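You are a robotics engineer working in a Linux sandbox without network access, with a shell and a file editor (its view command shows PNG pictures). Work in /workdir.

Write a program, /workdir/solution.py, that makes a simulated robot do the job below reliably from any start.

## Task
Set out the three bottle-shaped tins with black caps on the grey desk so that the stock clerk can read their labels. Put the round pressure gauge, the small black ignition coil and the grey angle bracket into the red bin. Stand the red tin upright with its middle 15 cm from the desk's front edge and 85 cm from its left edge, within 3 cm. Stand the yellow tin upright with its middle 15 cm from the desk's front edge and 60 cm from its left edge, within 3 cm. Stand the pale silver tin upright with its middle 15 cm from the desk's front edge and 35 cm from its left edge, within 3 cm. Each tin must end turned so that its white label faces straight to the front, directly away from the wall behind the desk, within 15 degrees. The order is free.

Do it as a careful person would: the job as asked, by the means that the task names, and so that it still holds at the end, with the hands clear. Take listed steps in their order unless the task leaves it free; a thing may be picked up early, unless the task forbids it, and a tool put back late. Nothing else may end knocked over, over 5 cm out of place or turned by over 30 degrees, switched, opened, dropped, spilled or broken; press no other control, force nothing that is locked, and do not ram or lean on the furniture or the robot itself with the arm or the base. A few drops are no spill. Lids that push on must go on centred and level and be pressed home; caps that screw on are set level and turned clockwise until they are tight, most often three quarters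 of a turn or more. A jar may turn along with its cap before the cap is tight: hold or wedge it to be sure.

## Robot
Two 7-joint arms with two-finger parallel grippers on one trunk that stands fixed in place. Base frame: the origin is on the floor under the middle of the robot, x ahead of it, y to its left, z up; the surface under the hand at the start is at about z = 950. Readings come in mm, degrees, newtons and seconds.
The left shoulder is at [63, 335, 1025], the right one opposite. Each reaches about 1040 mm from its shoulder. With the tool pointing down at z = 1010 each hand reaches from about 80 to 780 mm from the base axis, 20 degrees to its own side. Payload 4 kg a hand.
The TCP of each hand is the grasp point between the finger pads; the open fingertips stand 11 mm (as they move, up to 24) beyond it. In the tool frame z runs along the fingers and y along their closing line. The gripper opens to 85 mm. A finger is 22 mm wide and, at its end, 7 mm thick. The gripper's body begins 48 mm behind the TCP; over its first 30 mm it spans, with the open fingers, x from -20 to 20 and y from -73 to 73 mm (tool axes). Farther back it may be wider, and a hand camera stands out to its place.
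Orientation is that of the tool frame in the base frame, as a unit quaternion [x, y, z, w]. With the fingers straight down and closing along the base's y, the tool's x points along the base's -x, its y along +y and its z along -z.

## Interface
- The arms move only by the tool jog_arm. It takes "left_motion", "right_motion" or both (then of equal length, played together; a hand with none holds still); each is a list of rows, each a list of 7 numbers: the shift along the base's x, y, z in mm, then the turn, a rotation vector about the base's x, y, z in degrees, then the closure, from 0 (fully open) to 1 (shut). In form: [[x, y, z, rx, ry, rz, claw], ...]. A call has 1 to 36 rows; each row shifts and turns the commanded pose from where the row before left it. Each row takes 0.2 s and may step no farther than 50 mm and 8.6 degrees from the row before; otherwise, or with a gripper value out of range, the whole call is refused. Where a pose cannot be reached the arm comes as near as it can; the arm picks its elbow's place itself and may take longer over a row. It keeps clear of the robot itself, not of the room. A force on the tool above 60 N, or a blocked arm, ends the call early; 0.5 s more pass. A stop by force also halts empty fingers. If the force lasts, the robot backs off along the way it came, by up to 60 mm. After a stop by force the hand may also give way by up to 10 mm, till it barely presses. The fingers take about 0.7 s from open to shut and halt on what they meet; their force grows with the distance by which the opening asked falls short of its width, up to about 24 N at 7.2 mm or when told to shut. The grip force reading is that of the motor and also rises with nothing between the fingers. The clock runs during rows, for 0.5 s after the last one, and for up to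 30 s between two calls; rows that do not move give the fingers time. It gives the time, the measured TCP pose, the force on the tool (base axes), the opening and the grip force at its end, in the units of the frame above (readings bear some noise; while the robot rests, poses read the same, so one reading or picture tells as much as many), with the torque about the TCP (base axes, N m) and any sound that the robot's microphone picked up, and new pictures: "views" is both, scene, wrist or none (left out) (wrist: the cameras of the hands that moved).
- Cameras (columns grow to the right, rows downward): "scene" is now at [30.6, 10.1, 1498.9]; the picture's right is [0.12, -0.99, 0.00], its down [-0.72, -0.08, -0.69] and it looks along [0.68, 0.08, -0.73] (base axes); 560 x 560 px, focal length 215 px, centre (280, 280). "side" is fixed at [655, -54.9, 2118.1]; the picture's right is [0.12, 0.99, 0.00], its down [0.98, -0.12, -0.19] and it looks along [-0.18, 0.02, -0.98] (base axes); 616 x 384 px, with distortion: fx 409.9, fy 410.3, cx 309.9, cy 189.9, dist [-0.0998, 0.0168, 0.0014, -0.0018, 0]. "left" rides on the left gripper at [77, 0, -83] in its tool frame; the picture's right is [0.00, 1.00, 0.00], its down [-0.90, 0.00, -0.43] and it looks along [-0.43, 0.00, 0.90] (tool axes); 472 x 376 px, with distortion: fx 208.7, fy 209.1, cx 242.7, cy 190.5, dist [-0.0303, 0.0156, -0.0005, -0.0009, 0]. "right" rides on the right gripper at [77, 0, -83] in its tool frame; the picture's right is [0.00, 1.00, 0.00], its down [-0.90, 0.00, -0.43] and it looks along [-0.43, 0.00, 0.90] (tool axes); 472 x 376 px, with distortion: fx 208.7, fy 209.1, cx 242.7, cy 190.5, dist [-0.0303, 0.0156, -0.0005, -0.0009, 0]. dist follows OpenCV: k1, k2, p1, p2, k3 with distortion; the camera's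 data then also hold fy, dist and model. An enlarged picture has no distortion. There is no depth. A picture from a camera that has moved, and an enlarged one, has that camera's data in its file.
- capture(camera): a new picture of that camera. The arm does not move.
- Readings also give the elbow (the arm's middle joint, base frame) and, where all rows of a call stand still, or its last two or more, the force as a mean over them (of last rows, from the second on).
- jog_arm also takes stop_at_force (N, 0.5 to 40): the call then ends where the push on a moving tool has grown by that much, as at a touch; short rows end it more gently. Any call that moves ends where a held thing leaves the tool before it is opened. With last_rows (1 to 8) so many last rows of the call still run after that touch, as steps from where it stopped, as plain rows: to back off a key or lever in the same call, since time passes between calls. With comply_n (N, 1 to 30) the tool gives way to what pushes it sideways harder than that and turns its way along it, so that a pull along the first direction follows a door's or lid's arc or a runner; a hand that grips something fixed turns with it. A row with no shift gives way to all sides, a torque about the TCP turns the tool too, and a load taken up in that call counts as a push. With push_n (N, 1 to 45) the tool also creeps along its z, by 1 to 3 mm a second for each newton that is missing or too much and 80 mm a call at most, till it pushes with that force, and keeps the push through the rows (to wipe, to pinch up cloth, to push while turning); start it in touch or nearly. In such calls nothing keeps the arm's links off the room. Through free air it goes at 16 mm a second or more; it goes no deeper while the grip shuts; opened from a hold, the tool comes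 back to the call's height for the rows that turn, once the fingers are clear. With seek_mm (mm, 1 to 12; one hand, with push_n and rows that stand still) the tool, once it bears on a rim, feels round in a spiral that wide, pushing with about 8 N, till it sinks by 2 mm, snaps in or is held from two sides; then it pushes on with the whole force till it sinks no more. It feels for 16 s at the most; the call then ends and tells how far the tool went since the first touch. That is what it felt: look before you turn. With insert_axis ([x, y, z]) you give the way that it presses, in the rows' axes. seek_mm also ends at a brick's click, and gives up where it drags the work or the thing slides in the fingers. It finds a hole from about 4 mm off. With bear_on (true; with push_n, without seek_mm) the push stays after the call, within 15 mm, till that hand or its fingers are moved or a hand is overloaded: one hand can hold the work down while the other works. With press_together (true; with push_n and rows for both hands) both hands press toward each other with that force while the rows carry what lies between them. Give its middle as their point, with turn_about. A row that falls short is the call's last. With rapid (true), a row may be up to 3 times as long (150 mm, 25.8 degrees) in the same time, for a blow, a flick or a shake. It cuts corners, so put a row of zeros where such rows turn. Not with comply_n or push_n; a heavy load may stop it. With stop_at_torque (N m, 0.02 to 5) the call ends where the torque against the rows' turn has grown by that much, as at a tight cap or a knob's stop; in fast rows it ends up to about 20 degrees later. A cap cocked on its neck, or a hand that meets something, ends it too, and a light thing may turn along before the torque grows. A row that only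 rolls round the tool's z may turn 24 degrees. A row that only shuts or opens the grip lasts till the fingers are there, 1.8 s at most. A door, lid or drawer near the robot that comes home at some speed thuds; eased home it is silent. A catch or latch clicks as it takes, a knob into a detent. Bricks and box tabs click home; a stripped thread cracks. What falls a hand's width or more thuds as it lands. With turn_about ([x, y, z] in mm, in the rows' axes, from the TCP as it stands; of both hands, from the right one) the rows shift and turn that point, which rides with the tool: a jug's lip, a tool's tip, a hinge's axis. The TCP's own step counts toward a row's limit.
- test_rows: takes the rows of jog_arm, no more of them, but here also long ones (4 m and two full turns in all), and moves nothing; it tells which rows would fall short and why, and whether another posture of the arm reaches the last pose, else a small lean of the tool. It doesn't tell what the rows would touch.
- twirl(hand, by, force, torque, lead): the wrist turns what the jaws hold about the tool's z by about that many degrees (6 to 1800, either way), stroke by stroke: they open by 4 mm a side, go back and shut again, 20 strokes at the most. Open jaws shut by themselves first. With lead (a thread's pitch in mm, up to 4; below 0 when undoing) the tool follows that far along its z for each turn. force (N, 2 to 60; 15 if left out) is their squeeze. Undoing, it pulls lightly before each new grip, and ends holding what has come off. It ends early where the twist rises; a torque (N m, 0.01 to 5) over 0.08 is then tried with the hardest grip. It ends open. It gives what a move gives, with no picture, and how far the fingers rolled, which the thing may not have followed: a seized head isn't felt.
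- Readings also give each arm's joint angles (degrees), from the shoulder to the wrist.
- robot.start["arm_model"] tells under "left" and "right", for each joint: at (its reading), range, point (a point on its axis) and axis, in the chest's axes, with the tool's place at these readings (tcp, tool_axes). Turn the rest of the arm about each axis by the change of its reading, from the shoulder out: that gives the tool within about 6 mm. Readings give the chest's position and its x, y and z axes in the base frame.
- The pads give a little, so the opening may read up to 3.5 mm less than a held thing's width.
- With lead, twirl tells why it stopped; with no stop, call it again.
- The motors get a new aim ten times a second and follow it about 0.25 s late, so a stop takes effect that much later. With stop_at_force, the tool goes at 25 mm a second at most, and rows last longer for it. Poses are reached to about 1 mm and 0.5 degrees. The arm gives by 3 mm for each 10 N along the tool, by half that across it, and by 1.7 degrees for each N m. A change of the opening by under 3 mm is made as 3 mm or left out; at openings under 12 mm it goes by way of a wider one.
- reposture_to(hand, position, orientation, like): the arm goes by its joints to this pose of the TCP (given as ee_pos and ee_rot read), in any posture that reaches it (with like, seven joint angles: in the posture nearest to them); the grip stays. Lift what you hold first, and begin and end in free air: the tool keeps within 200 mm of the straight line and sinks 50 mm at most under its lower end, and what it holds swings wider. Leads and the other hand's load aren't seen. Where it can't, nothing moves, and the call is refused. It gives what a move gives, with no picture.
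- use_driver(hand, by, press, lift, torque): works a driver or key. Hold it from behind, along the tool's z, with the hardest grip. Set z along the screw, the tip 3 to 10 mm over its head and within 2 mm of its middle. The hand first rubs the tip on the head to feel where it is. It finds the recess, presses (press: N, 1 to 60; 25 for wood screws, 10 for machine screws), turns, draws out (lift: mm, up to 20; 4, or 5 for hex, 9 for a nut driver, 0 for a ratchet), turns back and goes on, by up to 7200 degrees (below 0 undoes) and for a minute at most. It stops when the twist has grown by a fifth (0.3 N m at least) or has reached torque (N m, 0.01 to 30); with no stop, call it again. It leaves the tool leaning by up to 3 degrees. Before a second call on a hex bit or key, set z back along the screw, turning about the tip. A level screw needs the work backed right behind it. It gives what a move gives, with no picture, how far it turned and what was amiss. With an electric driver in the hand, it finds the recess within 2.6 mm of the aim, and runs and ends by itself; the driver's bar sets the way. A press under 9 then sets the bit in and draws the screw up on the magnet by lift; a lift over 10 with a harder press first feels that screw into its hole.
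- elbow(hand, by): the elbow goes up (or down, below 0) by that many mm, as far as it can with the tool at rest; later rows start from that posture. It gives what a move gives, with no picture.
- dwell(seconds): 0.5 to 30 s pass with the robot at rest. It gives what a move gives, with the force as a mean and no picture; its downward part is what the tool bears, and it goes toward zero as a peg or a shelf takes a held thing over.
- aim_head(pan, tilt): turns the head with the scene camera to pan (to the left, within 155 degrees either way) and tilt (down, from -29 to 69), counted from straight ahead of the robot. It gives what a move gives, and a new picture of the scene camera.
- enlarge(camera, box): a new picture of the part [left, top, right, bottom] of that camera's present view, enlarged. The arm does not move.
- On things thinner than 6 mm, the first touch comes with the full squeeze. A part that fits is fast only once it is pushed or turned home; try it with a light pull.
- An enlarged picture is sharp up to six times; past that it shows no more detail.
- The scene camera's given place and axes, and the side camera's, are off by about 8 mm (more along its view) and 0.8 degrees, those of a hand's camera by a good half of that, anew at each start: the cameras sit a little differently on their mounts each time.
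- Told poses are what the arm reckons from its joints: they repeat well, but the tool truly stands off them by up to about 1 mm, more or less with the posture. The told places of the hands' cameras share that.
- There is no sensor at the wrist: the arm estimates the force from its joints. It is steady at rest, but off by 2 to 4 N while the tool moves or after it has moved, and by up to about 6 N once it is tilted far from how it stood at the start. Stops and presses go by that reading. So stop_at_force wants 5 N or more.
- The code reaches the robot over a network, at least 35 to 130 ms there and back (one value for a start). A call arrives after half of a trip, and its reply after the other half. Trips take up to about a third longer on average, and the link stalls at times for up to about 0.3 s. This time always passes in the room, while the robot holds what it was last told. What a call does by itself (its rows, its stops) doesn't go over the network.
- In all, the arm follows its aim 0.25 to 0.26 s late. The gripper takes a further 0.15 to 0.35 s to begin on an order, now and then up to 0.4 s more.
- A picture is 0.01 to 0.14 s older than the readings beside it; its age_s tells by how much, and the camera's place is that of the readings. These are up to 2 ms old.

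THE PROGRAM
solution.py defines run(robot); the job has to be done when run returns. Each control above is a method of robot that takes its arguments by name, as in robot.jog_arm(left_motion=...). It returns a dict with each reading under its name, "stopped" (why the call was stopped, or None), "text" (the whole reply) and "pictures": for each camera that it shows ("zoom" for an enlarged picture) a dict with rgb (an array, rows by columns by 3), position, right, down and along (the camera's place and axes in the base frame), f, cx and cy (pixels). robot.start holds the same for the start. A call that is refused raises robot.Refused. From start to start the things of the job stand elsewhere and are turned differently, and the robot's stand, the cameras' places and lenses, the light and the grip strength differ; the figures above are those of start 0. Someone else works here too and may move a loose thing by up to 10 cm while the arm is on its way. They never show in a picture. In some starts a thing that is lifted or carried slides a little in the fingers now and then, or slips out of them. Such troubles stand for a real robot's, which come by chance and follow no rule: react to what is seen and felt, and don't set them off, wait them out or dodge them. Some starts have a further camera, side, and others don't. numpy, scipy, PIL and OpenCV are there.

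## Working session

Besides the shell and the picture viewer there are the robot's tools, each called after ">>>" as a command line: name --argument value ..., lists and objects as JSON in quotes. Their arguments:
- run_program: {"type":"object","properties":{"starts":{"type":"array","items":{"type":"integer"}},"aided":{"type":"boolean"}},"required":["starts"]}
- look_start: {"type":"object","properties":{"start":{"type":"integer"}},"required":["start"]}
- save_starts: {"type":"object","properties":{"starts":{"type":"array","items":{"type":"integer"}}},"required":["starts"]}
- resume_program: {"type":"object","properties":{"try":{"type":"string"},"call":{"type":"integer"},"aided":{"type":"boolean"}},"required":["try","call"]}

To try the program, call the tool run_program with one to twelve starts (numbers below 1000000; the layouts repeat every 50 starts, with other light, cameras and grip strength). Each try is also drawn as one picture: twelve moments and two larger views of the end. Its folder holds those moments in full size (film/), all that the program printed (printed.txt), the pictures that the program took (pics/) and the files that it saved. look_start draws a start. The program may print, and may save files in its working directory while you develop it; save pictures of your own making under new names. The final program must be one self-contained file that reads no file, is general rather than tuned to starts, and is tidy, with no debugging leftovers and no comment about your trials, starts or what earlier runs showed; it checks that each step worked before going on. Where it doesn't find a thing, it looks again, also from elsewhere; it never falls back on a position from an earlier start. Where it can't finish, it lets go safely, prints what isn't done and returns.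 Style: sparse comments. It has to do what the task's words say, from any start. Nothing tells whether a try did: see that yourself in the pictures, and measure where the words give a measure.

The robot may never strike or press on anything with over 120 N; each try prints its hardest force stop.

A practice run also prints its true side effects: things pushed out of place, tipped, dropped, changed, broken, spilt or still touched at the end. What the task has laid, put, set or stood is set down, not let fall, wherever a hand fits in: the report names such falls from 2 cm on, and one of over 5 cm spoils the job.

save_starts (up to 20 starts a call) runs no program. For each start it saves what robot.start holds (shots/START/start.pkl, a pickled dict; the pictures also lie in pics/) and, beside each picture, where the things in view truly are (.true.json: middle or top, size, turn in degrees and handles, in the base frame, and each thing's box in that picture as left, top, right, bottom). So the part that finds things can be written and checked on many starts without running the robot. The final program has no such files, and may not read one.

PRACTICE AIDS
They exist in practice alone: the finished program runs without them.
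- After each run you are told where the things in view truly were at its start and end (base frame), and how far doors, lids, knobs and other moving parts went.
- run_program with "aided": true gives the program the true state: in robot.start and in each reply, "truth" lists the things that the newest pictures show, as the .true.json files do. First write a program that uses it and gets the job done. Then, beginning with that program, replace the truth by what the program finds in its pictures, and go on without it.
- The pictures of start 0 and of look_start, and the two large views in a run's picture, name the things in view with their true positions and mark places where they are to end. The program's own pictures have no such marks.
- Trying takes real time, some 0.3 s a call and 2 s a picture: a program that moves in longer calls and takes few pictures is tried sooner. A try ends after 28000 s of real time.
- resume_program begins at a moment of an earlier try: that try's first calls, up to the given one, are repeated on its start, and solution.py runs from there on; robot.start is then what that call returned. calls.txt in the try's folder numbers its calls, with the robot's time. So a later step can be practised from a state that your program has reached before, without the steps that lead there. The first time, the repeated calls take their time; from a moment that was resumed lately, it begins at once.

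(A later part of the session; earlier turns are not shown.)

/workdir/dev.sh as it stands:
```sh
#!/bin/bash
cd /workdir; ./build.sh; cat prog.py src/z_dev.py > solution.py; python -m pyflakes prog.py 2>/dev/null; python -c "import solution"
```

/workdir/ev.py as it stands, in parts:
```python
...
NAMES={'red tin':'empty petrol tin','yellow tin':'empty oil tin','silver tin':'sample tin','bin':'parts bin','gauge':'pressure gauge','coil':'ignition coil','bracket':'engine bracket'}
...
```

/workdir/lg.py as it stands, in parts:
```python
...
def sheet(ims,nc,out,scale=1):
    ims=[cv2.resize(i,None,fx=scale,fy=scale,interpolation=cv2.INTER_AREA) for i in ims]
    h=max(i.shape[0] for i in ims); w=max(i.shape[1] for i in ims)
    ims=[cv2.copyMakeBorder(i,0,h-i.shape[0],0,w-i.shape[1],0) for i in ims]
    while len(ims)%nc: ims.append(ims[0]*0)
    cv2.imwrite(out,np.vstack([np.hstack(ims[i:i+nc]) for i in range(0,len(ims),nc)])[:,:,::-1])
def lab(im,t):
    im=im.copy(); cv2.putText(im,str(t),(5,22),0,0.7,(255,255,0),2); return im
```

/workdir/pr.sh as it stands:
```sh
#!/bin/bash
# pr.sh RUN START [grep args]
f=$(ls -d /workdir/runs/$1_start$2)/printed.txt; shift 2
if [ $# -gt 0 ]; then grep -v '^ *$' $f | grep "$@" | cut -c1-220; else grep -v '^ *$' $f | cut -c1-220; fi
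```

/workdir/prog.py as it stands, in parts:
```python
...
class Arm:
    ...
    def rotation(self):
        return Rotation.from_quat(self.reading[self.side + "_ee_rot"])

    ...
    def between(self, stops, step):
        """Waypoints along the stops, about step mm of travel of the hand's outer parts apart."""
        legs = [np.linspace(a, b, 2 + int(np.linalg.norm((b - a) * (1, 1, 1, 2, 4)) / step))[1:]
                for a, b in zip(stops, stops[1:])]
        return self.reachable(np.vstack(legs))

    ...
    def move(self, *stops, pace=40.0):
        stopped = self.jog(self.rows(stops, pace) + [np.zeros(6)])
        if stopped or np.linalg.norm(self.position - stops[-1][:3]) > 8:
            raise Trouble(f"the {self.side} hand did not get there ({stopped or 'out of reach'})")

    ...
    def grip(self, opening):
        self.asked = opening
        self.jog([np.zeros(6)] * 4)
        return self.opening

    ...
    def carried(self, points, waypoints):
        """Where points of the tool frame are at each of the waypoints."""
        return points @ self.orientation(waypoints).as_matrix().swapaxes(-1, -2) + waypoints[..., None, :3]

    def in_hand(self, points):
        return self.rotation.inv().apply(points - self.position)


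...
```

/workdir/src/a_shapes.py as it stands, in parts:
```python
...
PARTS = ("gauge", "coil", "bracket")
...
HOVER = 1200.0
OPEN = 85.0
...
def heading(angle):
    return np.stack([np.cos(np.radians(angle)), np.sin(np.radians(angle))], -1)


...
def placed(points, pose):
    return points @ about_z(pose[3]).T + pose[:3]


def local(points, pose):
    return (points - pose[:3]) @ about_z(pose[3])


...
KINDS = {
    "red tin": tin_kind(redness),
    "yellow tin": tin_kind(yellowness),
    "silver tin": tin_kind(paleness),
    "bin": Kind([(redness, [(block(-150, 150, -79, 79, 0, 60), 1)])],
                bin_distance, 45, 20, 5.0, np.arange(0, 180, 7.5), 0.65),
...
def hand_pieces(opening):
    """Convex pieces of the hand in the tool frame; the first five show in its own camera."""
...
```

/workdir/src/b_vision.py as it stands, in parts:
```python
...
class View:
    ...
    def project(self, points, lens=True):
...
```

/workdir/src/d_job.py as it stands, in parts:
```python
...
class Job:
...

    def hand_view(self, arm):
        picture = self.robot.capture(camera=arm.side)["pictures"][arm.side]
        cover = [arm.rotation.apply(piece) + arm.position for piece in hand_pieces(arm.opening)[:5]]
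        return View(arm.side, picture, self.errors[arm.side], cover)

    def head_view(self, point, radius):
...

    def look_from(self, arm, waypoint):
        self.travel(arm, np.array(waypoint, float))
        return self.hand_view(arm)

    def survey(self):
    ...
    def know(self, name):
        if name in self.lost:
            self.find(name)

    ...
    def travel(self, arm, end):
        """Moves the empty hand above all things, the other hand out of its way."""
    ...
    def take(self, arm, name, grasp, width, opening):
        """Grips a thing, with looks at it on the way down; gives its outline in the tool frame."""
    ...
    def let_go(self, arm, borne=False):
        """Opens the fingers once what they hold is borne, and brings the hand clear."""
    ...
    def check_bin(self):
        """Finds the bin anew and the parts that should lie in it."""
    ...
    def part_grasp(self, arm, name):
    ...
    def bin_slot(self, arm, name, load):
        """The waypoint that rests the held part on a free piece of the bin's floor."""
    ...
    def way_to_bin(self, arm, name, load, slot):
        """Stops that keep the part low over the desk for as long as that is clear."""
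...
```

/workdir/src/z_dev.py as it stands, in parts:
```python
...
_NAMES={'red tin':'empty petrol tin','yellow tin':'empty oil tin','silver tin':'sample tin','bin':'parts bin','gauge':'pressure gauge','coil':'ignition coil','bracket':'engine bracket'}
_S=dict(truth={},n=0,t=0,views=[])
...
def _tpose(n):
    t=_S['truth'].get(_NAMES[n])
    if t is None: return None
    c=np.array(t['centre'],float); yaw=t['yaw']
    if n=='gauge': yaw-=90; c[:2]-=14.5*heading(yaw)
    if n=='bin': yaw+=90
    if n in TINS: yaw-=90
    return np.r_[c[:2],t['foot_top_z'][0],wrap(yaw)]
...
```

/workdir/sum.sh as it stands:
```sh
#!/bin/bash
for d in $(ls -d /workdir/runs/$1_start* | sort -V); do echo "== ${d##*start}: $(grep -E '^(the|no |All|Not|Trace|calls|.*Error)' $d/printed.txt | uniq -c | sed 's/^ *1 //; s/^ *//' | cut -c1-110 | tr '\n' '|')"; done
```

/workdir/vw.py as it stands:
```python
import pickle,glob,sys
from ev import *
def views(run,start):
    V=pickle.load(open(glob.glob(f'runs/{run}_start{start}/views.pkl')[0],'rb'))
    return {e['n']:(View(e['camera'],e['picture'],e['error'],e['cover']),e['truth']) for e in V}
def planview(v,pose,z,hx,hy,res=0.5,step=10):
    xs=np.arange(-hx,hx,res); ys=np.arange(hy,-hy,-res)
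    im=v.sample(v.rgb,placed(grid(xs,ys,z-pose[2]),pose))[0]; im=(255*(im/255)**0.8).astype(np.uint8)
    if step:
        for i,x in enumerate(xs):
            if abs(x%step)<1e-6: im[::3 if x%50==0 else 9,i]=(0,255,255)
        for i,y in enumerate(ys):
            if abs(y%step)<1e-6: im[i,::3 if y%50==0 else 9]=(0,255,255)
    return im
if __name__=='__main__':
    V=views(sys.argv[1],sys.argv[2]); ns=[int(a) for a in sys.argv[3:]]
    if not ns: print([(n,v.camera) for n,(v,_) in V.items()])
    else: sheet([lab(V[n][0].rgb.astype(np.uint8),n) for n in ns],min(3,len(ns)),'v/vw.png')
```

View /workdir/v/vw.png

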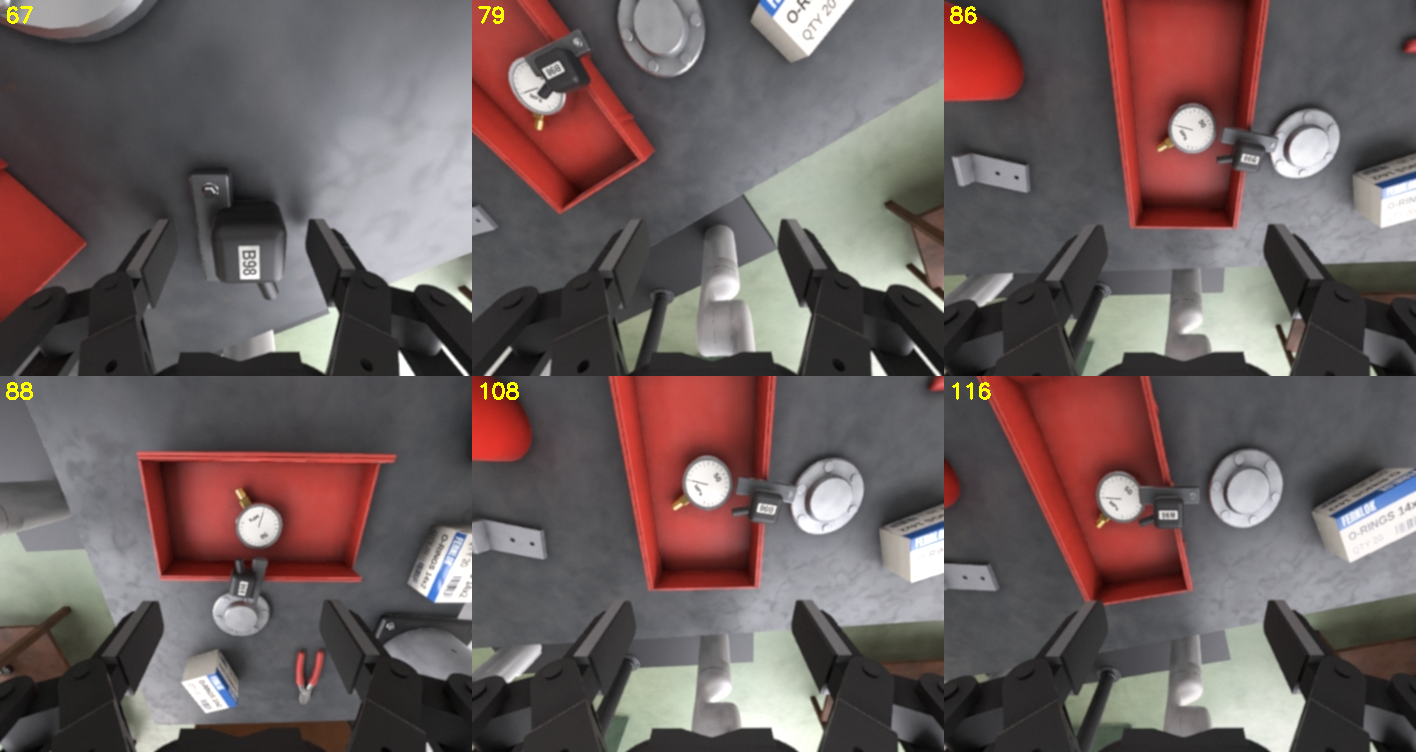

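```bash
cd /workdir && ./pr.sh 010 11 -E 'coil' | head -50; ./pr.sh 010 18 -E 'coil' | head -20;  ./pr.sh 010 13 -E 'coil' | head; ./pr.sh 010 14 -E 'bracket' | head -20
```

```text
   coil [ 293.7 -424.2  950.   253.4] ERR [-0.3 -2.2  0.  -0.6]
spot#47 coil right True [0.77, 0.29] [ 294.8 -420.7  950.   254.6] ERR [0.8 1.3 0.  0.6]
spot#49 coil right True [0.74] [ 294.3 -420.1  950.   254.5] ERR [0.3 1.9 0.  0.5]
spot#52 coil right True [0.65] [ 306.3 -421.6  950.    74.5] ERR [  12.3    0.4    0.  -179.5]
the coil lies elsewhere now
spot#57 coil right True [0.77] [ 294.3 -421.   950.   256. ] ERR [0.3 1.  0.  2. ]
the coil lies elsewhere now
spot#60 coil right True [0.78] [ 294.8 -421.   950.   257.4] ERR [0.8 1.  0.  3.4]
spot#62 coil right True [0.74] [ 294.3 -420.   950.   256.1] ERR [0.3 2.  0.  2.1]
spot#65 coil right True [0.65] [ 306.3 -421.5  950.    75.2] ERR [  12.3    0.5    0.  -178.8]
the coil lies elsewhere now
spot#70 coil right True [0.76] [ 294.3 -421.1  950.   256.8] ERR [0.3 0.9 0.  2.8]
the coil lies elsewhere now
spot#73 coil right True [0.77] [ 294.3 -421.1  950.   256.1] ERR [0.3 0.9 0.  2.1]
spot#75 coil right True [0.74] [ 294.3 -420.2  950.   257.5] ERR [0.3 1.8 0.  3.5]
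spot#78 coil right True [0.65] [ 306.3 -421.7  950.    74.2] ERR [  12.3    0.3    0.  -179.8]
the coil lies elsewhere now
spot#83 coil right True [0.78] [ 294.3 -421.1  950.   257.4] ERR [0.3 0.9 0.  3.4]
the coil lies elsewhere now
spot#86 coil right True [0.78] [ 294.3 -421.1  950.   256.1] ERR [0.3 0.9 0.  2.1]
spot#88 coil right True [0.75] [ 294.3 -420.5  950.   257.5] ERR [0.3 1.5 0.  3.5]
spot#91 coil right True [0.68] [ 294.3 -417.8  950.   253.8] ERR [ 0.3  4.2  0.  -0.2]
slot coil [ 627.6 -286.6  978.1  -94.9    0. ] crowd [1.7]
spot#103 coil right True [0.76] [ 627.8 -287.7  954.   270.6] ERR [-0.2  1.3  0.   1.6]
spot#122 coil right True [0.76] [ 627.8 -287.2  954.   269.6] ERR [-0.2  1.8  0.   0.6]
   coil [ 350.5 -306.9  950.   164. ] ERR [ 0.5 -0.9  0.   1. ]
spot#45 coil right True [0.76] [ 351.4 -306.9  950.   162.5] ERR [ 1.4 -0.9  0.  -0.5]
spot#47 coil right True [0.75] [ 351.4 -307.8  950.   163.3] ERR [ 1.4 -1.8  0.   0.3]
spot#50 coil right True [0.68] [ 346.9 -318.7  950.   343.3] ERR [  -3.1  -12.7    0.  -179.7]
the coil lies elsewhere now
spot#55 coil right True [0.77] [ 351.4 -306.7  950.   164.4] ERR [ 1.4 -0.7  0.   1.4]
the coil lies elsewhere now
spot#58 coil right True [0.75] [ 351.4 -307.2  950.   163.2] ERR [ 1.4 -1.2  0.   0.2]
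spot#60 coil right True [0.75] [ 350.9 -307.2  950.   164.1] ERR [ 0.9 -1.2  0.   1.1]
spot#63 coil right True [0.68] [ 349.8 -307.2  950.   164.8] ERR [-0.2 -1.2  0.   1.8]
slot coil [ 572.6 -198.1  978.4 -104.3    0. ] crowd [1.8]
spot#75 coil right True [0.71] [ 574.9 -197.   954.    91.9] ERR [ 1.9 -1.   0.   1.9]
spot#94 coil right True [0.71] [ 574.9 -197.6  954.    88.1] ERR [ 1.9 -1.6  0.  -1.9]
   coil [ 407.8 -316.7  950.    81.8] ERR [  8.8  -0.7   0.  178.8]
spot#49 coil right True [0.79] [ 396.4 -315.2  950.   262.6] ERR [-2.6  0.8  0.  -0.4]
the coil lies elsewhere now
spot#52 coil right True [0.78] [ 396.9 -315.5  950.   263.2] ERR [-2.1  0.5  0.   0.2]
spot#54 coil right True [0.77] [ 396.4 -315.5  950.   262.5] ERR [-2.6  0.5  0.  -0.5]
spot#57 coil right True [0.73] [ 396.4 -315.9  950.   263.2] ERR [-2.6  0.1  0.   0.2]
slot coil [ 668.7 -277.4  978.6  -95.4    0. ] crowd [1.9]
spot#71 coil right True [0.74, 0.44] [ 668.2 -278.2  954.    88.7] ERR [ 0.2  0.8  0.  -1.3]
spot#90 coil right True [0.74] [ 668.2 -278.2  954.    89.7] ERR [ 0.2  0.8  0.  -0.3]
   bracket [ 500.3 -124.4  950.   181.8] ERR [ 0.3 -1.4  0.   0.8]
spot#64 bracket right True [0.91] [ 499.8 -124.4  950.   181.5] ERR [-0.2 -1.4  0.   0.5]
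spot#66 bracket right True [0.91] [ 500.3 -123.6  950.   181.5] ERR [ 0.3 -0.6  0.   0.5]
spot#69 bracket right False [0.47, 0.46]
the fingers missed the bracket
spot#76 bracket right True [0.91, 0.69] [ 439.5 -136.8  950.   184. ] ERR [-0.5 -1.8  0.   0. ]
the bracket lies elsewhere now
spot#79 bracket right True [0.92] [ 439.5 -136.8  950.   183.3] ERR [-0.5 -1.8  0.  -0.7]
spot#81 bracket right True [0.92] [ 440.7 -136.   950.   184. ] ERR [ 0.7 -1.   0.   0. ]
spot#84 bracket right True [0.79] [ 441.4 -136.   950.   184. ] ERR [ 1.4 -1.   0.   0. ]
slot bracket [ 754.4 -420.7  999.3  -82.9    6.5] crowd [3.]
spot#97 bracket right True [0.92] [ 717.1 -423.9  954.    -0.7] ERR [ 0.1 -1.9  0.   0.3]
```

```bash
cd /workdir && cp -r src src_v10 && python - <<'EOF'
import re
p='src/d_job.py'; s=open(p).read()
s=s.replace('''    def hand_view(self, arm):
        picture = self.robot.capture(camera=arm.side)["pictures"][arm.side]
        cover = [arm.rotation.apply(piece) + arm.position for piece in hand_pieces(arm.opening)[:5]]
        return View(arm.side, picture, self.errors[arm.side], cover)
''','''    def hand_view(self, arm, ignore=()):
        picture = self.robot.capture(camera=arm.side)["pictures"][arm.side]
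        cover = [arm.rotation.apply(piece) + arm.position for piece in hand_pieces(arm.opening)[:5]]
        return View(arm.side, picture, self.errors[arm.side], [*cover, *ignore])
''')
s=s.replace('''    def look_from(self, arm, waypoint):
        self.travel(arm, np.array(waypoint, float))
        return self.hand_view(arm)
''','''    def look_from(self, arm, waypoint, ignore=()):
        self.travel(arm, np.array(waypoint, float))
        return self.hand_view(arm, ignore)

    def look_around(self, point, ignore=()):
        """Three views of a place from different sides."""
        azimuth = self.right.azimuth(point)
        return [self.look_from(self.right, (*point[:2] + 45 * heading(azimuth + twist), HOVER, twist, 0), ignore)
                for twist in (-115, 0, 115)]
''')
open(p,'w').write(s)
EOF
cat > src/y_drop.py <<'EOF'


def _drop_work(self):
    import pickle
    out = []
    rng = np.random.default_rng(int(abs(self.poses["bin"][0]) * 10))
    arm = self.right
    for name in PARTS:
        try:
            self.check_bin()
            for _ in range(3):
                try:
                    centre = (2 * self.poses["bin"] + self.poses[name]) / 3
                    before = self.look_around(centre, [placed(p, self.poses[name]) for p in KINDS[name].body])
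                    load = self.take(arm, name, *self.part_grasp(arm, name))
                    break
                except Trouble as t:
                    print(t); self.let_go(arm); self.know(name)
            slot, middle = self.bin_slot(arm, name, load), arm.in_hand(self.poses[name][:3])
            stops = arm.between([arm.here, *self.way_to_bin(arm, name, load, slot)], 3)
            c = local(arm.carried(middle[None], stops)[:, 0], self.poses["bin"])
            outside = np.maximum(np.abs(c[:, 0]) - 148, np.abs(c[:, 1]) - 78)
            off = rng.choice([-8, 4, 10, 16])
            k = np.argmax(outside < off)
            arm.move(*stops[:k + 1][::-1][::6][::-1], pace=25)
            arm.grip(OPEN)
            self.let_go(arm)
            after = self.look_around(centre)
            print("DROP", name, off, _S['truth'][_NAMES[name]])
            out.append(dict(name=name, centre=centre, bin=self.poses["bin"], origin=self.poses[name], truth=dict(_S['truth']),
                            views=[[dict(camera=v.camera, picture=v.picture, error=self.errors[v.camera], cover=v.cover) for v in vs] for vs in (before, after)]))
            self.poses[name] = _tpose(name); self.lost.add(name)
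        except Trouble as t:
            print(t); self.let_go(arm)
    pickle.dump(out, open('drops.pkl', 'wb'))


Job.work = _drop_work
EOF
./dev.sh; sed -n 1,12p t11.py; cat ev.py lg.py | head -50
```

```text
# scores of one kind on all logged hand views of a run where the hand is over it
from vw import *
import sys
run,name=sys.argv[1:3]; k=KINDS[name]; T=[];F=[]
for f in sorted(glob.glob(f'runs/{run}_start*/views.pkl')):
    s=f.split('start')[1].split('/')[0]; V=views(run,s); last=None
    for n,(v,tr) in V.items():
        if NAMES[name] not in tr or n>110: continue
        t=tpose(tr,name); a=t[:3]+(0,0,k.plane); uv=v.project(a); h,w=v.rgb.shape[:2]
        if not(w*0.25<uv[0]<w*0.75 and h*0.15<uv[1]<h*0.65): continue
        if last is not None and np.linalg.norm(v.eye-last)<5: continue
        last=v.eye
from lg import *
from prog import *
import prog
NAMES={'red tin':'empty petrol tin','yellow tin':'empty oil tin','silver tin':'sample tin','bin':'parts bin','gauge':'pressure gauge','coil':'ignition coil','bracket':'engine bracket'}
def tpose(truth,n):
    t=truth[NAMES[n]]; c=np.array(t['centre'],float); yaw=t['yaw']
    if n=='gauge': yaw-=90; c[:2]-=14.5*heading(yaw)
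    if n=='bin': yaw+=90
    if n in TINS: yaw-=90
    return np.r_[c[:2],t['foot_top_z'][0],wrap(yaw)]
def mkview(e,err=np.zeros(6)):
    cover=[]
    if e['hand']:
        R=Rotation.from_quat(e['rot']).as_matrix(); cover=[p@R.T+e['pos'] for p in hand_pieces(e['opening'])[:5]]
    return View(e['hand'] or 'scene',e['pic'],err[e['hand'] or 'scene'] if isinstance(err,dict) else err,cover)
def perr(n,p,t):
    if p is None: return np.array([999,999,0])
    return np.r_[p[:2]-t[:2],0 if n in TINS else wrap(p[3]-t[3],180 if n=='bin' else 360)]
import pickle,glob,cv2,numpy as np
def logs(pat='005'):
    for f in sorted(glob.glob(f'runs/{pat}_start*/log.pkl'),key=lambda f:int(f.split('start')[1].split('/')[0])):
        yield int(f.split('start')[1].split('/')[0]),pickle.load(open(f,'rb'))
def sheet(ims,nc,out,scale=1):
    ims=[cv2.resize(i,None,fx=scale,fy=scale,interpolation=cv2.INTER_AREA) for i in ims]
    h=max(i.shape[0] for i in ims); w=max(i.shape[1] for i in ims)
    ims=[cv2.copyMakeBorder(i,0,h-i.shape[0],0,w-i.shape[1],0) for i in ims]
    while len(ims)%nc: ims.append(ims[0]*0)
    cv2.imwrite(out,np.vstack([np.hstack(ims[i:i+nc]) for i in range(0,len(ims),nc)])[:,:,::-1])
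def lab(im,t):
    im=im.copy(); cv2.putText(im,str(t),(5,22),0,0.7,(255,255,0),2); return im
```

>>> run_program --starts '[19,20,21,22,23,24,25]' --aided true

```text
start 19: the program ran to its end; ended at 337 s after 137 calls; force stops 0; side effects: stock gauge tipped; stock bracket was dropped, not set down; stock gauge was dropped, not set down; pressure gauge was let fall 4 cm into its place; engine bracket was let fall 5 cm into its place; picture: runs/011_start19/film.png
truly, at the start (base frame, mm): pressure gauge middle [402.0, -205.0, 963.0], turned -138.0 degrees; parts bin middle [581.0, -330.0, 980.0], turned 0.0 degrees; ignition coil middle [349.0, -323.0, 966.0], turned 106.0 degrees; engine bracket middle [364.0, 195.0, 965.0], turned 72.0 degrees; empty petrol tin middle [506.0, -77.0, 1036.0], turned 171.0 degrees; grey desk top [650.0, -60.0, 950.0], turned -90.0 degrees; empty oil tin middle [517.0, 146.0, 1036.0], turned 15.0 degrees; sample tin middle [521.0, 301.0, 1036.0], turned 3.0 degrees; empty petrol tin cap middle [506.0, -77.0, 1116.0], turned 171.0 degrees; empty oil tin cap middle [517.0, 146.0, 1116.0], turned 15.0 degrees; sample tin cap middle [521.0, 301.0, 1116.0], turned 3.0 degrees; end cover middle [433.0, -483.0, 962.0], turned -114.0 degrees; silencer middle [796.0, -180.0, 977.0], turned -83.0 degrees; seal box middle [774.0, -9.0, 980.0], turned -104.0 degrees; seal box middle [782.0, -382.0, 980.0], turned -93.0 degrees
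truly, at the end (base frame, mm): pressure gauge middle [486.0, -223.0, 976.0], turned -97.0 degrees; parts bin middle [581.0, -331.0, 980.0], turned 0.0 degrees; ignition coil middle [348.0, -377.0, 966.0], turned 111.0 degrees; engine bracket middle [534.0, -401.0, 969.0], turned 90.0 degrees; empty petrol tin middle [506.0, -77.0, 1036.0], turned 171.0 degrees; grey desk top [650.0, -60.0, 950.0], turned -90.0 degrees; empty oil tin middle [517.0, 146.0, 1036.0], turned 15.0 degrees; sample tin middle [521.0, 301.0, 1036.0], turned 3.0 degrees; end cover middle [433.0, -483.0, 962.0], turned -114.0 degrees; sample tin cap middle [521.0, 301.0, 1116.0], turned 3.0 degrees; seal box middle [362.0, -645.0, 980.0], turned -71.0 degrees; empty oil tin cap middle [517.0, 146.0, 1116.0], turned 15.0 degrees; pliers middle [568.0, -677.0, 958.0], turned -91.0 degrees; rucksack middle [714.0, 548.0, 1169.0], turned -80.0 degrees; empty petrol tin cap middle [506.0, -77.0, 1116.0], turned 171.0 degrees

start 20: the program ran to its end; ended at 330 s after 134 calls; force stops 0; side effects: stock bracket tipped; stock gauge tipped; stock coil was dropped, not set down; stock bracket was dropped, not set down; pressure gauge was let fall 3 cm into its place; ignition coil was let fall 7 cm into its place; picture: runs/011_start20/film.png
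truly, at the start (base frame, mm): pressure gauge middle [479.0, -94.0, 963.0], turned -45.0 degrees; parts bin middle [698.0, -284.0, 980.0], turned 3.0 degrees; ignition coil middle [469.0, -304.0, 966.0], turned 148.0 degrees; engine bracket middle [487.0, 24.0, 965.0], turned 81.0 degrees; empty petrol tin middle [613.0, -39.0, 1036.0], turned -25.0 degrees; grey desk top [700.0, -110.0, 950.0], turned -90.0 degrees; empty oil tin middle [603.0, 109.0, 1036.0], turned -151.0 degrees; sample tin middle [660.0, 292.0, 1036.0], turned -159.0 degrees; empty oil tin cap middle [603.0, 109.0, 1116.0], turned -151.0 degrees; empty petrol tin cap middle [613.0, -39.0, 1116.0], turned -25.0 degrees; end cover middle [522.0, -488.0, 962.0], turned -114.0 degrees; sample tin cap middle [660.0, 292.0, 1116.0], turned -159.0 degrees
truly, at the end (base frame, mm): pressure gauge middle [654.0, -182.0, 997.0], turned 21.0 degrees; parts bin middle [697.0, -282.0, 980.0], turned 3.0 degrees; ignition coil middle [548.0, -297.0, 966.0], turned -90.0 degrees; engine bracket middle [571.0, -265.0, 972.0], turned 112.0 degrees; empty petrol tin middle [613.0, -39.0, 1036.0], turned -25.0 degrees; grey desk top [700.0, -110.0, 950.0], turned -90.0 degrees; empty oil tin middle [603.0, 109.0, 1036.0], turned -151.0 degrees; sample tin middle [660.0, 292.0, 1036.0], turned -159.0 degrees; end cover middle [522.0, -488.0, 962.0], turned -114.0 degrees; seal box middle [451.0, -650.0, 980.0], turned -71.0 degrees; sample tin cap middle [660.0, 292.0, 1116.0], turned -159.0 degrees; pliers middle [657.0, -682.0, 958.0], turned -91.0 degrees

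start 21: the program ran to its end; ended at 341 s after 144 calls; force stops 0; side effects: stock bracket tipped; stock gauge tipped; stock gauge was dropped, not set down; pressure gauge was let fall 6 cm into its place; ignition coil was let fall 4 cm into its place; picture: runs/011_start21/film.png
truly, at the start (base frame, mm): pressure gauge middle [387.0, -113.0, 963.0], turned -51.0 degrees; parts bin middle [583.0, -330.0, 980.0], turned 0.0 degrees; ignition coil middle [341.0, -340.0, 966.0], turned -25.0 degrees; engine bracket middle [417.0, 21.0, 965.0], turned -147.0 degrees; empty petrol tin middle [556.0, -17.0, 1036.0], turned 54.0 degrees; grey desk top [650.0, -60.0, 950.0], turned -90.0 degrees; empty oil tin middle [531.0, 147.0, 1036.0], turned 1.0 degrees; sample tin middle [523.0, 294.0, 1036.0], turned 71.0 degrees; empty oil tin cap middle [531.0, 147.0, 1116.0], turned 1.0 degrees; empty petrol tin cap middle [556.0, -17.0, 1116.0], turned 54.0 degrees; sample tin cap middle [523.0, 294.0, 1116.0], turned 71.0 degrees; end cover middle [435.0, -483.0, 962.0], turned -114.0 degrees; pump body middle [771.0, 215.0, 1035.0], turned -97.0 degrees
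truly, at the end (base frame, mm): pressure gauge middle [409.0, -239.0, 963.0], turned 154.0 degrees; parts bin middle [586.0, -330.0, 980.0], turned -1.0 degrees; ignition coil middle [544.0, -226.0, 982.0], turned -120.0 degrees; engine bracket middle [468.0, -259.0, 995.0], turned 179.0 degrees; empty petrol tin middle [556.0, -17.0, 1036.0], turned 54.0 degrees; grey desk top [650.0, -60.0, 950.0], turned -90.0 degrees; empty oil tin middle [531.0, 147.0, 1036.0], turned 1.0 degrees; sample tin middle [523.0, 294.0, 1036.0], turned 71.0 degrees; end cover middle [435.0, -483.0, 962.0], turned -114.0 degrees; sample tin cap middle [523.0, 294.0, 1116.0], turned 71.0 degrees; seal box middle [364.0, -645.0, 980.0], turned -71.0 degrees; empty oil tin cap middle [531.0, 147.0, 1116.0], turned 1.0 degrees; pliers middle [570.0, -677.0, 958.0], turned -91.0 degrees; rucksack middle [716.0, 548.0, 1169.0], turned -80.0 degrees

start 22: the program ran to its end; ended at 295 s after 120 calls; force stops 0; side effects: stock bracket tipped; stock gauge tipped; pressure gauge was let fall 3 cm into its place; ignition coil was let fall 5 cm into its place; engine bracket was let fall 3 cm into its place; picture: runs/011_start22/film.png
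truly, at the start (base frame, mm): pressure gauge middle [347.0, -252.0, 963.0], turned -112.0 degrees; parts bin middle [620.0, -343.0, 980.0], turned 0.0 degrees; ignition coil middle [474.0, -300.0, 966.0], turned -7.0 degrees; engine bracket middle [344.0, 27.0, 965.0], turned 29.0 degrees; empty petrol tin middle [587.0, -89.0, 1036.0], turned 140.0 degrees; grey desk top [650.0, -110.0, 950.0], turned -90.0 degrees; empty oil tin middle [582.0, 140.0, 1036.0], turned -133.0 degrees; sample tin middle [564.0, 298.0, 1036.0], turned 86.0 degrees; empty oil tin cap middle [582.0, 140.0, 1116.0], turned -133.0 degrees; empty petrol tin cap middle [587.0, -89.0, 1116.0], turned 140.0 degrees; sample tin cap middle [564.0, 298.0, 1116.0], turned 86.0 degrees; end cover middle [472.0, -496.0, 962.0], turned -114.0 degrees; seal box middle [401.0, -657.0, 980.0], turned -71.0 degrees
truly, at the end (base frame, mm): pressure gauge middle [633.0, -342.0, 967.0], turned -37.0 degrees; parts bin middle [619.0, -343.0, 980.0], turned 0.0 degrees; ignition coil middle [576.0, -235.0, 977.0], turned -97.0 degrees; engine bracket middle [567.0, -298.0, 1000.0], turned 0.0 degrees; empty petrol tin middle [587.0, -89.0, 1036.0], turned 140.0 degrees; grey desk top [650.0, -110.0, 950.0], turned -90.0 degrees; empty oil tin middle [582.0, 140.0, 1036.0], turned -133.0 degrees; sample tin middle [564.0, 298.0, 1036.0], turned 86.0 degrees; end cover middle [472.0, -496.0, 962.0], turned -114.0 degrees; seal box middle [401.0, -657.0, 980.0], turned -71.0 degrees; sample tin cap middle [564.0, 298.0, 1116.0], turned 86.0 degrees; pliers middle [607.0, -690.0, 958.0], turned -91.0 degrees; empty oil tin cap middle [582.0, 140.0, 1116.0], turned -133.0 degrees; rucksack middle [753.0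, 535.0, 1169.0], turned -80.0 degrees

start 23: the program ran to its end; ended at 280 s after 112 calls; force stops 0; side effects: stock bracket tipped; stock gauge tipped; pressure gauge was let fall 4 cm into its place; picture: runs/011_start23/film.png
truly, at the start (base frame, mm): pressure gauge middle [435.0, -311.0, 963.0], turned -128.0 degrees; parts bin middle [620.0, -334.0, 980.0], turned 0.0 degrees; ignition coil middle [392.0, -107.0, 966.0], turned -162.0 degrees; engine bracket middle [346.0, 211.0, 965.0], turned 137.0 degrees; empty petrol tin middle [593.0, -90.0, 1036.0], turned -148.0 degrees; empty oil tin middle [548.0, 89.0, 1036.0], turned 156.0 degrees; sample tin middle [602.0, 294.0, 1036.0], turned -145.0 degrees; empty oil tin cap middle [548.0, 89.0, 1116.0], turned 156.0 degrees; empty petrol tin cap middle [593.0, -90.0, 1116.0], turned -148.0 degrees; sample tin cap middle [602.0, 294.0, 1116.0], turned -145.0 degrees; end cover middle [472.0, -487.0, 962.0], turned -114.0 degrees; seal box middle [401.0, -648.0, 980.0], turned -71.0 degrees
truly, at the end (base frame, mm): pressure gauge middle [637.0, -417.0, 980.0], turned -65.0 degrees; parts bin middle [620.0, -334.0, 980.0], turned 0.0 degrees; ignition coil middle [540.0, -215.0, 1026.0], turned 127.0 degrees; engine bracket middle [509.0, -276.0, 995.0], turned 5.0 degrees; empty petrol tin middle [593.0, -90.0, 1036.0], turned -148.0 degrees; empty oil tin middle [548.0, 89.0, 1036.0], turned 156.0 degrees; sample tin middle [602.0, 294.0, 1036.0], turned -145.0 degrees; end cover middle [472.0, -487.0, 962.0], turned -114.0 degrees; seal box middle [401.0, -648.0, 980.0], turned -71.0 degrees; sample tin cap middle [602.0, 294.0, 1116.0], turned -145.0 degrees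; pliers middle [607.0, -681.0, 958.0], turned -91.0 degrees; empty oil tin cap middle [548.0, 89.0, 1116.0], turned 156.0 degrees; rucksack middle [753.0, 544.0, 1169.0], turned -80.0 degrees

start 24: the program ran to its end; ended at 344 s after 144 calls; force stops 0; side effects: stock gauge tipped; stock gauge was dropped, not set down; stock coil was dropped, not set down; pressure gauge was let fall 4 cm into its place; ignition coil was let fall 6 cm into its place; picture: runs/011_start24/film.png
truly, at the start (base frame, mm): pressure gauge middle [317.0, -76.0, 963.0], turned -146.0 degrees; parts bin middle [570.0, -338.0, 980.0], turned 0.0 degrees; ignition coil middle [342.0, -344.0, 966.0], turned -52.0 degrees; engine bracket middle [367.0, 104.0, 965.0], turned 71.0 degrees; empty petrol tin middle [553.0, -110.0, 1036.0], turned -121.0 degrees; empty oil tin middle [520.0, 42.0, 1036.0], turned -147.0 degrees; sample tin middle [566.0, 189.0, 1036.0], turned -16.0 degrees; empty oil tin cap middle [520.0, 42.0, 1116.0], turned -147.0 degrees; sample tin cap middle [566.0, 189.0, 1116.0], turned -16.0 degrees; empty petrol tin cap middle [553.0, -110.0, 1116.0], turned -121.0 degrees; end cover middle [422.0, -491.0, 962.0], turned -114.0 degrees; seal box middle [351.0, -653.0, 980.0], turned -71.0 degrees; pump body middle [758.0, 207.0, 1035.0], turned -97.0 degrees; seal box middle [763.0, -17.0, 980.0], turned -104.0 degrees
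truly, at the end (base frame, mm): pressure gauge middle [371.0, -252.0, 963.0], turned 21.0 degrees; parts bin middle [572.0, -338.0, 980.0], turned 0.0 degrees; ignition coil middle [538.0, -312.0, 977.0], turned -92.0 degrees; engine bracket middle [503.0, -262.0, 1025.0], turned 176.0 degrees; empty petrol tin middle [553.0, -110.0, 1036.0], turned -121.0 degrees; empty oil tin middle [520.0, 42.0, 1036.0], turned -147.0 degrees; sample tin middle [566.0, 189.0, 1036.0], turned -16.0 degrees; end cover middle [422.0, -491.0, 962.0], turned -114.0 degrees; seal box middle [351.0, -653.0, 980.0], turned -71.0 degrees; sample tin cap middle [566.0, 189.0, 1116.0], turned -16.0 degrees; pliers middle [557.0, -685.0, 958.0], turned -91.0 degrees; rucksack middle [703.0, 540.0, 1169.0], turned -80.0 degrees; empty petrol tin cap middle [553.0, -110.0, 1116.0], turned -121.0 degrees

start 25: the program ran to its end; ended at 239 s after 100 calls; force stops 0; side effects: none; picture: runs/011_start25/film.png
truly, at the start (base frame, mm): pressure gauge middle [396.0, -124.0, 963.0], turned -168.0 degrees; parts bin middle [737.0, -330.0, 980.0], turned 0.0 degrees; ignition coil middle [464.0, -349.0, 966.0], turned -29.0 degrees; engine bracket middle [535.0, 4.0, 965.0], turned -10.0 degrees; empty petrol tin middle [718.0, -21.0, 1036.0], turned 26.0 degrees; grey desk top [700.0, -60.0, 950.0], turned -90.0 degrees; empty oil tin middle [714.0, 154.0, 1036.0], turned 112.0 degrees; sample tin middle [697.0, 310.0, 1036.0], turned -150.0 degrees; empty oil tin cap middle [714.0, 154.0, 1116.0], turned 112.0 degrees; empty petrol tin cap middle [718.0, -21.0, 1116.0], turned 26.0 degrees; sample tin cap middle [697.0, 310.0, 1116.0], turned -150.0 degrees
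truly, at the end (base frame, mm): pressure gauge middle [410.0, -136.0, 963.0], turned -175.0 degrees; parts bin middle [737.0, -330.0, 980.0], turned 0.0 degrees; ignition coil middle [533.0, -289.0, 966.0], turned -137.0 degrees; engine bracket middle [670.0, -196.0, 1025.0], turned -141.0 degrees; empty petrol tin middle [718.0, -21.0, 1036.0], turned 26.0 degrees; grey desk top [700.0, -60.0, 950.0], turned -90.0 degrees; empty oil tin middle [714.0, 154.0, 1036.0], turned 112.0 degrees; sample tin middle [697.0, 310.0, 1036.0], turned -150.0 degrees; seal box middle [517.0, -645.0, 980.0], turned -71.0 degrees; end cover middle [589.0, -483.0, 962.0], turned -114.0 degrees; sample tin cap middle [697.0, 310.0, 1116.0], turned -150.0 degrees
```

```bash
cd /workdir && mv src/y_drop.py drop_hook.py && cat > dr.py <<'EOF'
from ev import *
def drops(run='011'):
    out=[]
    for f in sorted(glob.glob(f'runs/{run}_start*/drops.pkl')):
        for d in pickle.load(open(f,'rb')):
            d['start']=int(f.split('start')[1].split('/')[0])
            d['pairs']=list(zip(*[[View(e['camera'],e['picture'],e['error'],e['cover']) for e in vs] for vs in d['views']]))
            out.append(d)
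    return out
if __name__=='__main__':
    ims=[]
    for d in drops():
        t=d['truth'][NAMES[d['name']]]; c=np.array(t['centre'],float)
        print(d['start'],d['name'],t['centre'],t['foot_top_z'],t['size'],t['yaw'])
        for b,a in d['pairs']:
            u,v=a.project(c); M=np.array([[2,0,110-2*u],[0,2,100-2*v]])
            ims.append(lab(cv2.warpAffine(a.rgb.astype(np.uint8),M,(220,200)),str(d['start'])+d['name'][0]))
    sheet(ims,9,'v/dr.png')
EOF
python dr.py; ./sum.sh 011
```

```text
19 gauge [486.0, -223.0, 976.0] [927.0, 1025.0] [64.0, 93.0, 26.0] -97.0
19 coil [348.0, -377.0, 966.0] [950.0, 982.0] [72.0, 46.0, 32.0] 111.0
19 bracket [534.0, -401.0, 969.0] [954.0, 984.0] [90.0, 50.0, 30.0] 90.0
20 gauge [654.0, -182.0, 997.0] [940.0, 1053.0] [64.0, 93.0, 26.0] 21.0
20 coil [550.0, -295.0, 966.0] [950.0, 982.0] [72.0, 46.0, 32.0] -94.0
20 bracket [571.0, -265.0, 972.0] [936.0, 1008.0] [90.0, 50.0, 30.0] 112.0
21 gauge [413.0, -241.0, 963.0] [950.0, 976.0] [64.0, 93.0, 26.0] 155.0
21 coil [543.0, -226.0, 982.0] [939.0, 1025.0] [72.0, 46.0, 32.0] -120.0
21 bracket [468.0, -259.0, 995.0] [950.0, 1040.0] [90.0, 50.0, 30.0] 179.0
22 gauge [633.0, -342.0, 967.0] [954.0, 980.0] [64.0, 93.0, 26.0] -37.0
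22 coil [576.0, -235.0, 977.0] [954.0, 1000.0] [72.0, 46.0, 32.0] -97.0
22 bracket [567.0, -298.0, 1000.0] [954.0, 1046.0] [90.0, 50.0, 30.0] 0.0
23 gauge [637.0, -417.0, 980.0] [931.0, 1029.0] [64.0, 93.0, 26.0] -65.0
23 coil [540.0, -215.0, 1026.0] [1010.0, 1042.0] [72.0, 46.0, 32.0] 127.0
23 bracket [509.0, -276.0, 995.0] [950.0, 1040.0] [90.0, 50.0, 30.0] 5.0
24 gauge [371.0, -252.0, 963.0] [950.0, 976.0] [64.0, 93.0, 26.0] 21.0
24 coil [538.0, -312.0, 977.0] [954.0, 1000.0] [72.0, 46.0, 32.0] -92.0
24 bracket [503.0, -262.0, 1025.0] [1010.0, 1040.0] [90.0, 50.0, 30.0] 176.0
25 coil [533.0, -289.0, 966.0] [950.0, 982.0] [72.0, 46.0, 32.0] -137.0
25 bracket [670.0, -196.0, 1025.0] [1010.0, 1040.0] [90.0, 50.0, 30.0] -141.0
== 19: 3 the coil lies elsewhere now|Not done: gauge, coil, bracket, red tin, yellow tin, silver tin|calls 137 time 336.5 cpu 62|
== 20: 2 the coil lies elsewhere now|Not done: gauge, coil, bracket, red tin, yellow tin, silver tin|calls 134 time 329.5 cpu 63|
== 21: the fingers missed the bracket|the bracket lies elsewhere now|Not done: gauge, coil, bracket, red tin, yellow tin, silver tin|calls 144 time 341.4 cpu 62|
== 22: Not done: gauge, coil, bracket, red tin, yellow tin, silver tin|calls 120 time 295.1 cpu 60|
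== 23: Not done: gauge, coil, bracket, red tin, yellow tin, silver tin|calls 112 time 279.6 cpu 60|
== 24: the fingers missed the gauge|the gauge lies elsewhere now|Not done: gauge, coil, bracket, red tin, yellow tin, silver tin|calls 144 time 343.5 cpu 62|
== 25: the right hand did not get there (stopped in row 6 (right hand): the held thing left the tool; the commanded p|Not done: gauge, coil, bracket, red tin, yellow tin, silver tin|calls 100 time 239.4 cpu 57|
```

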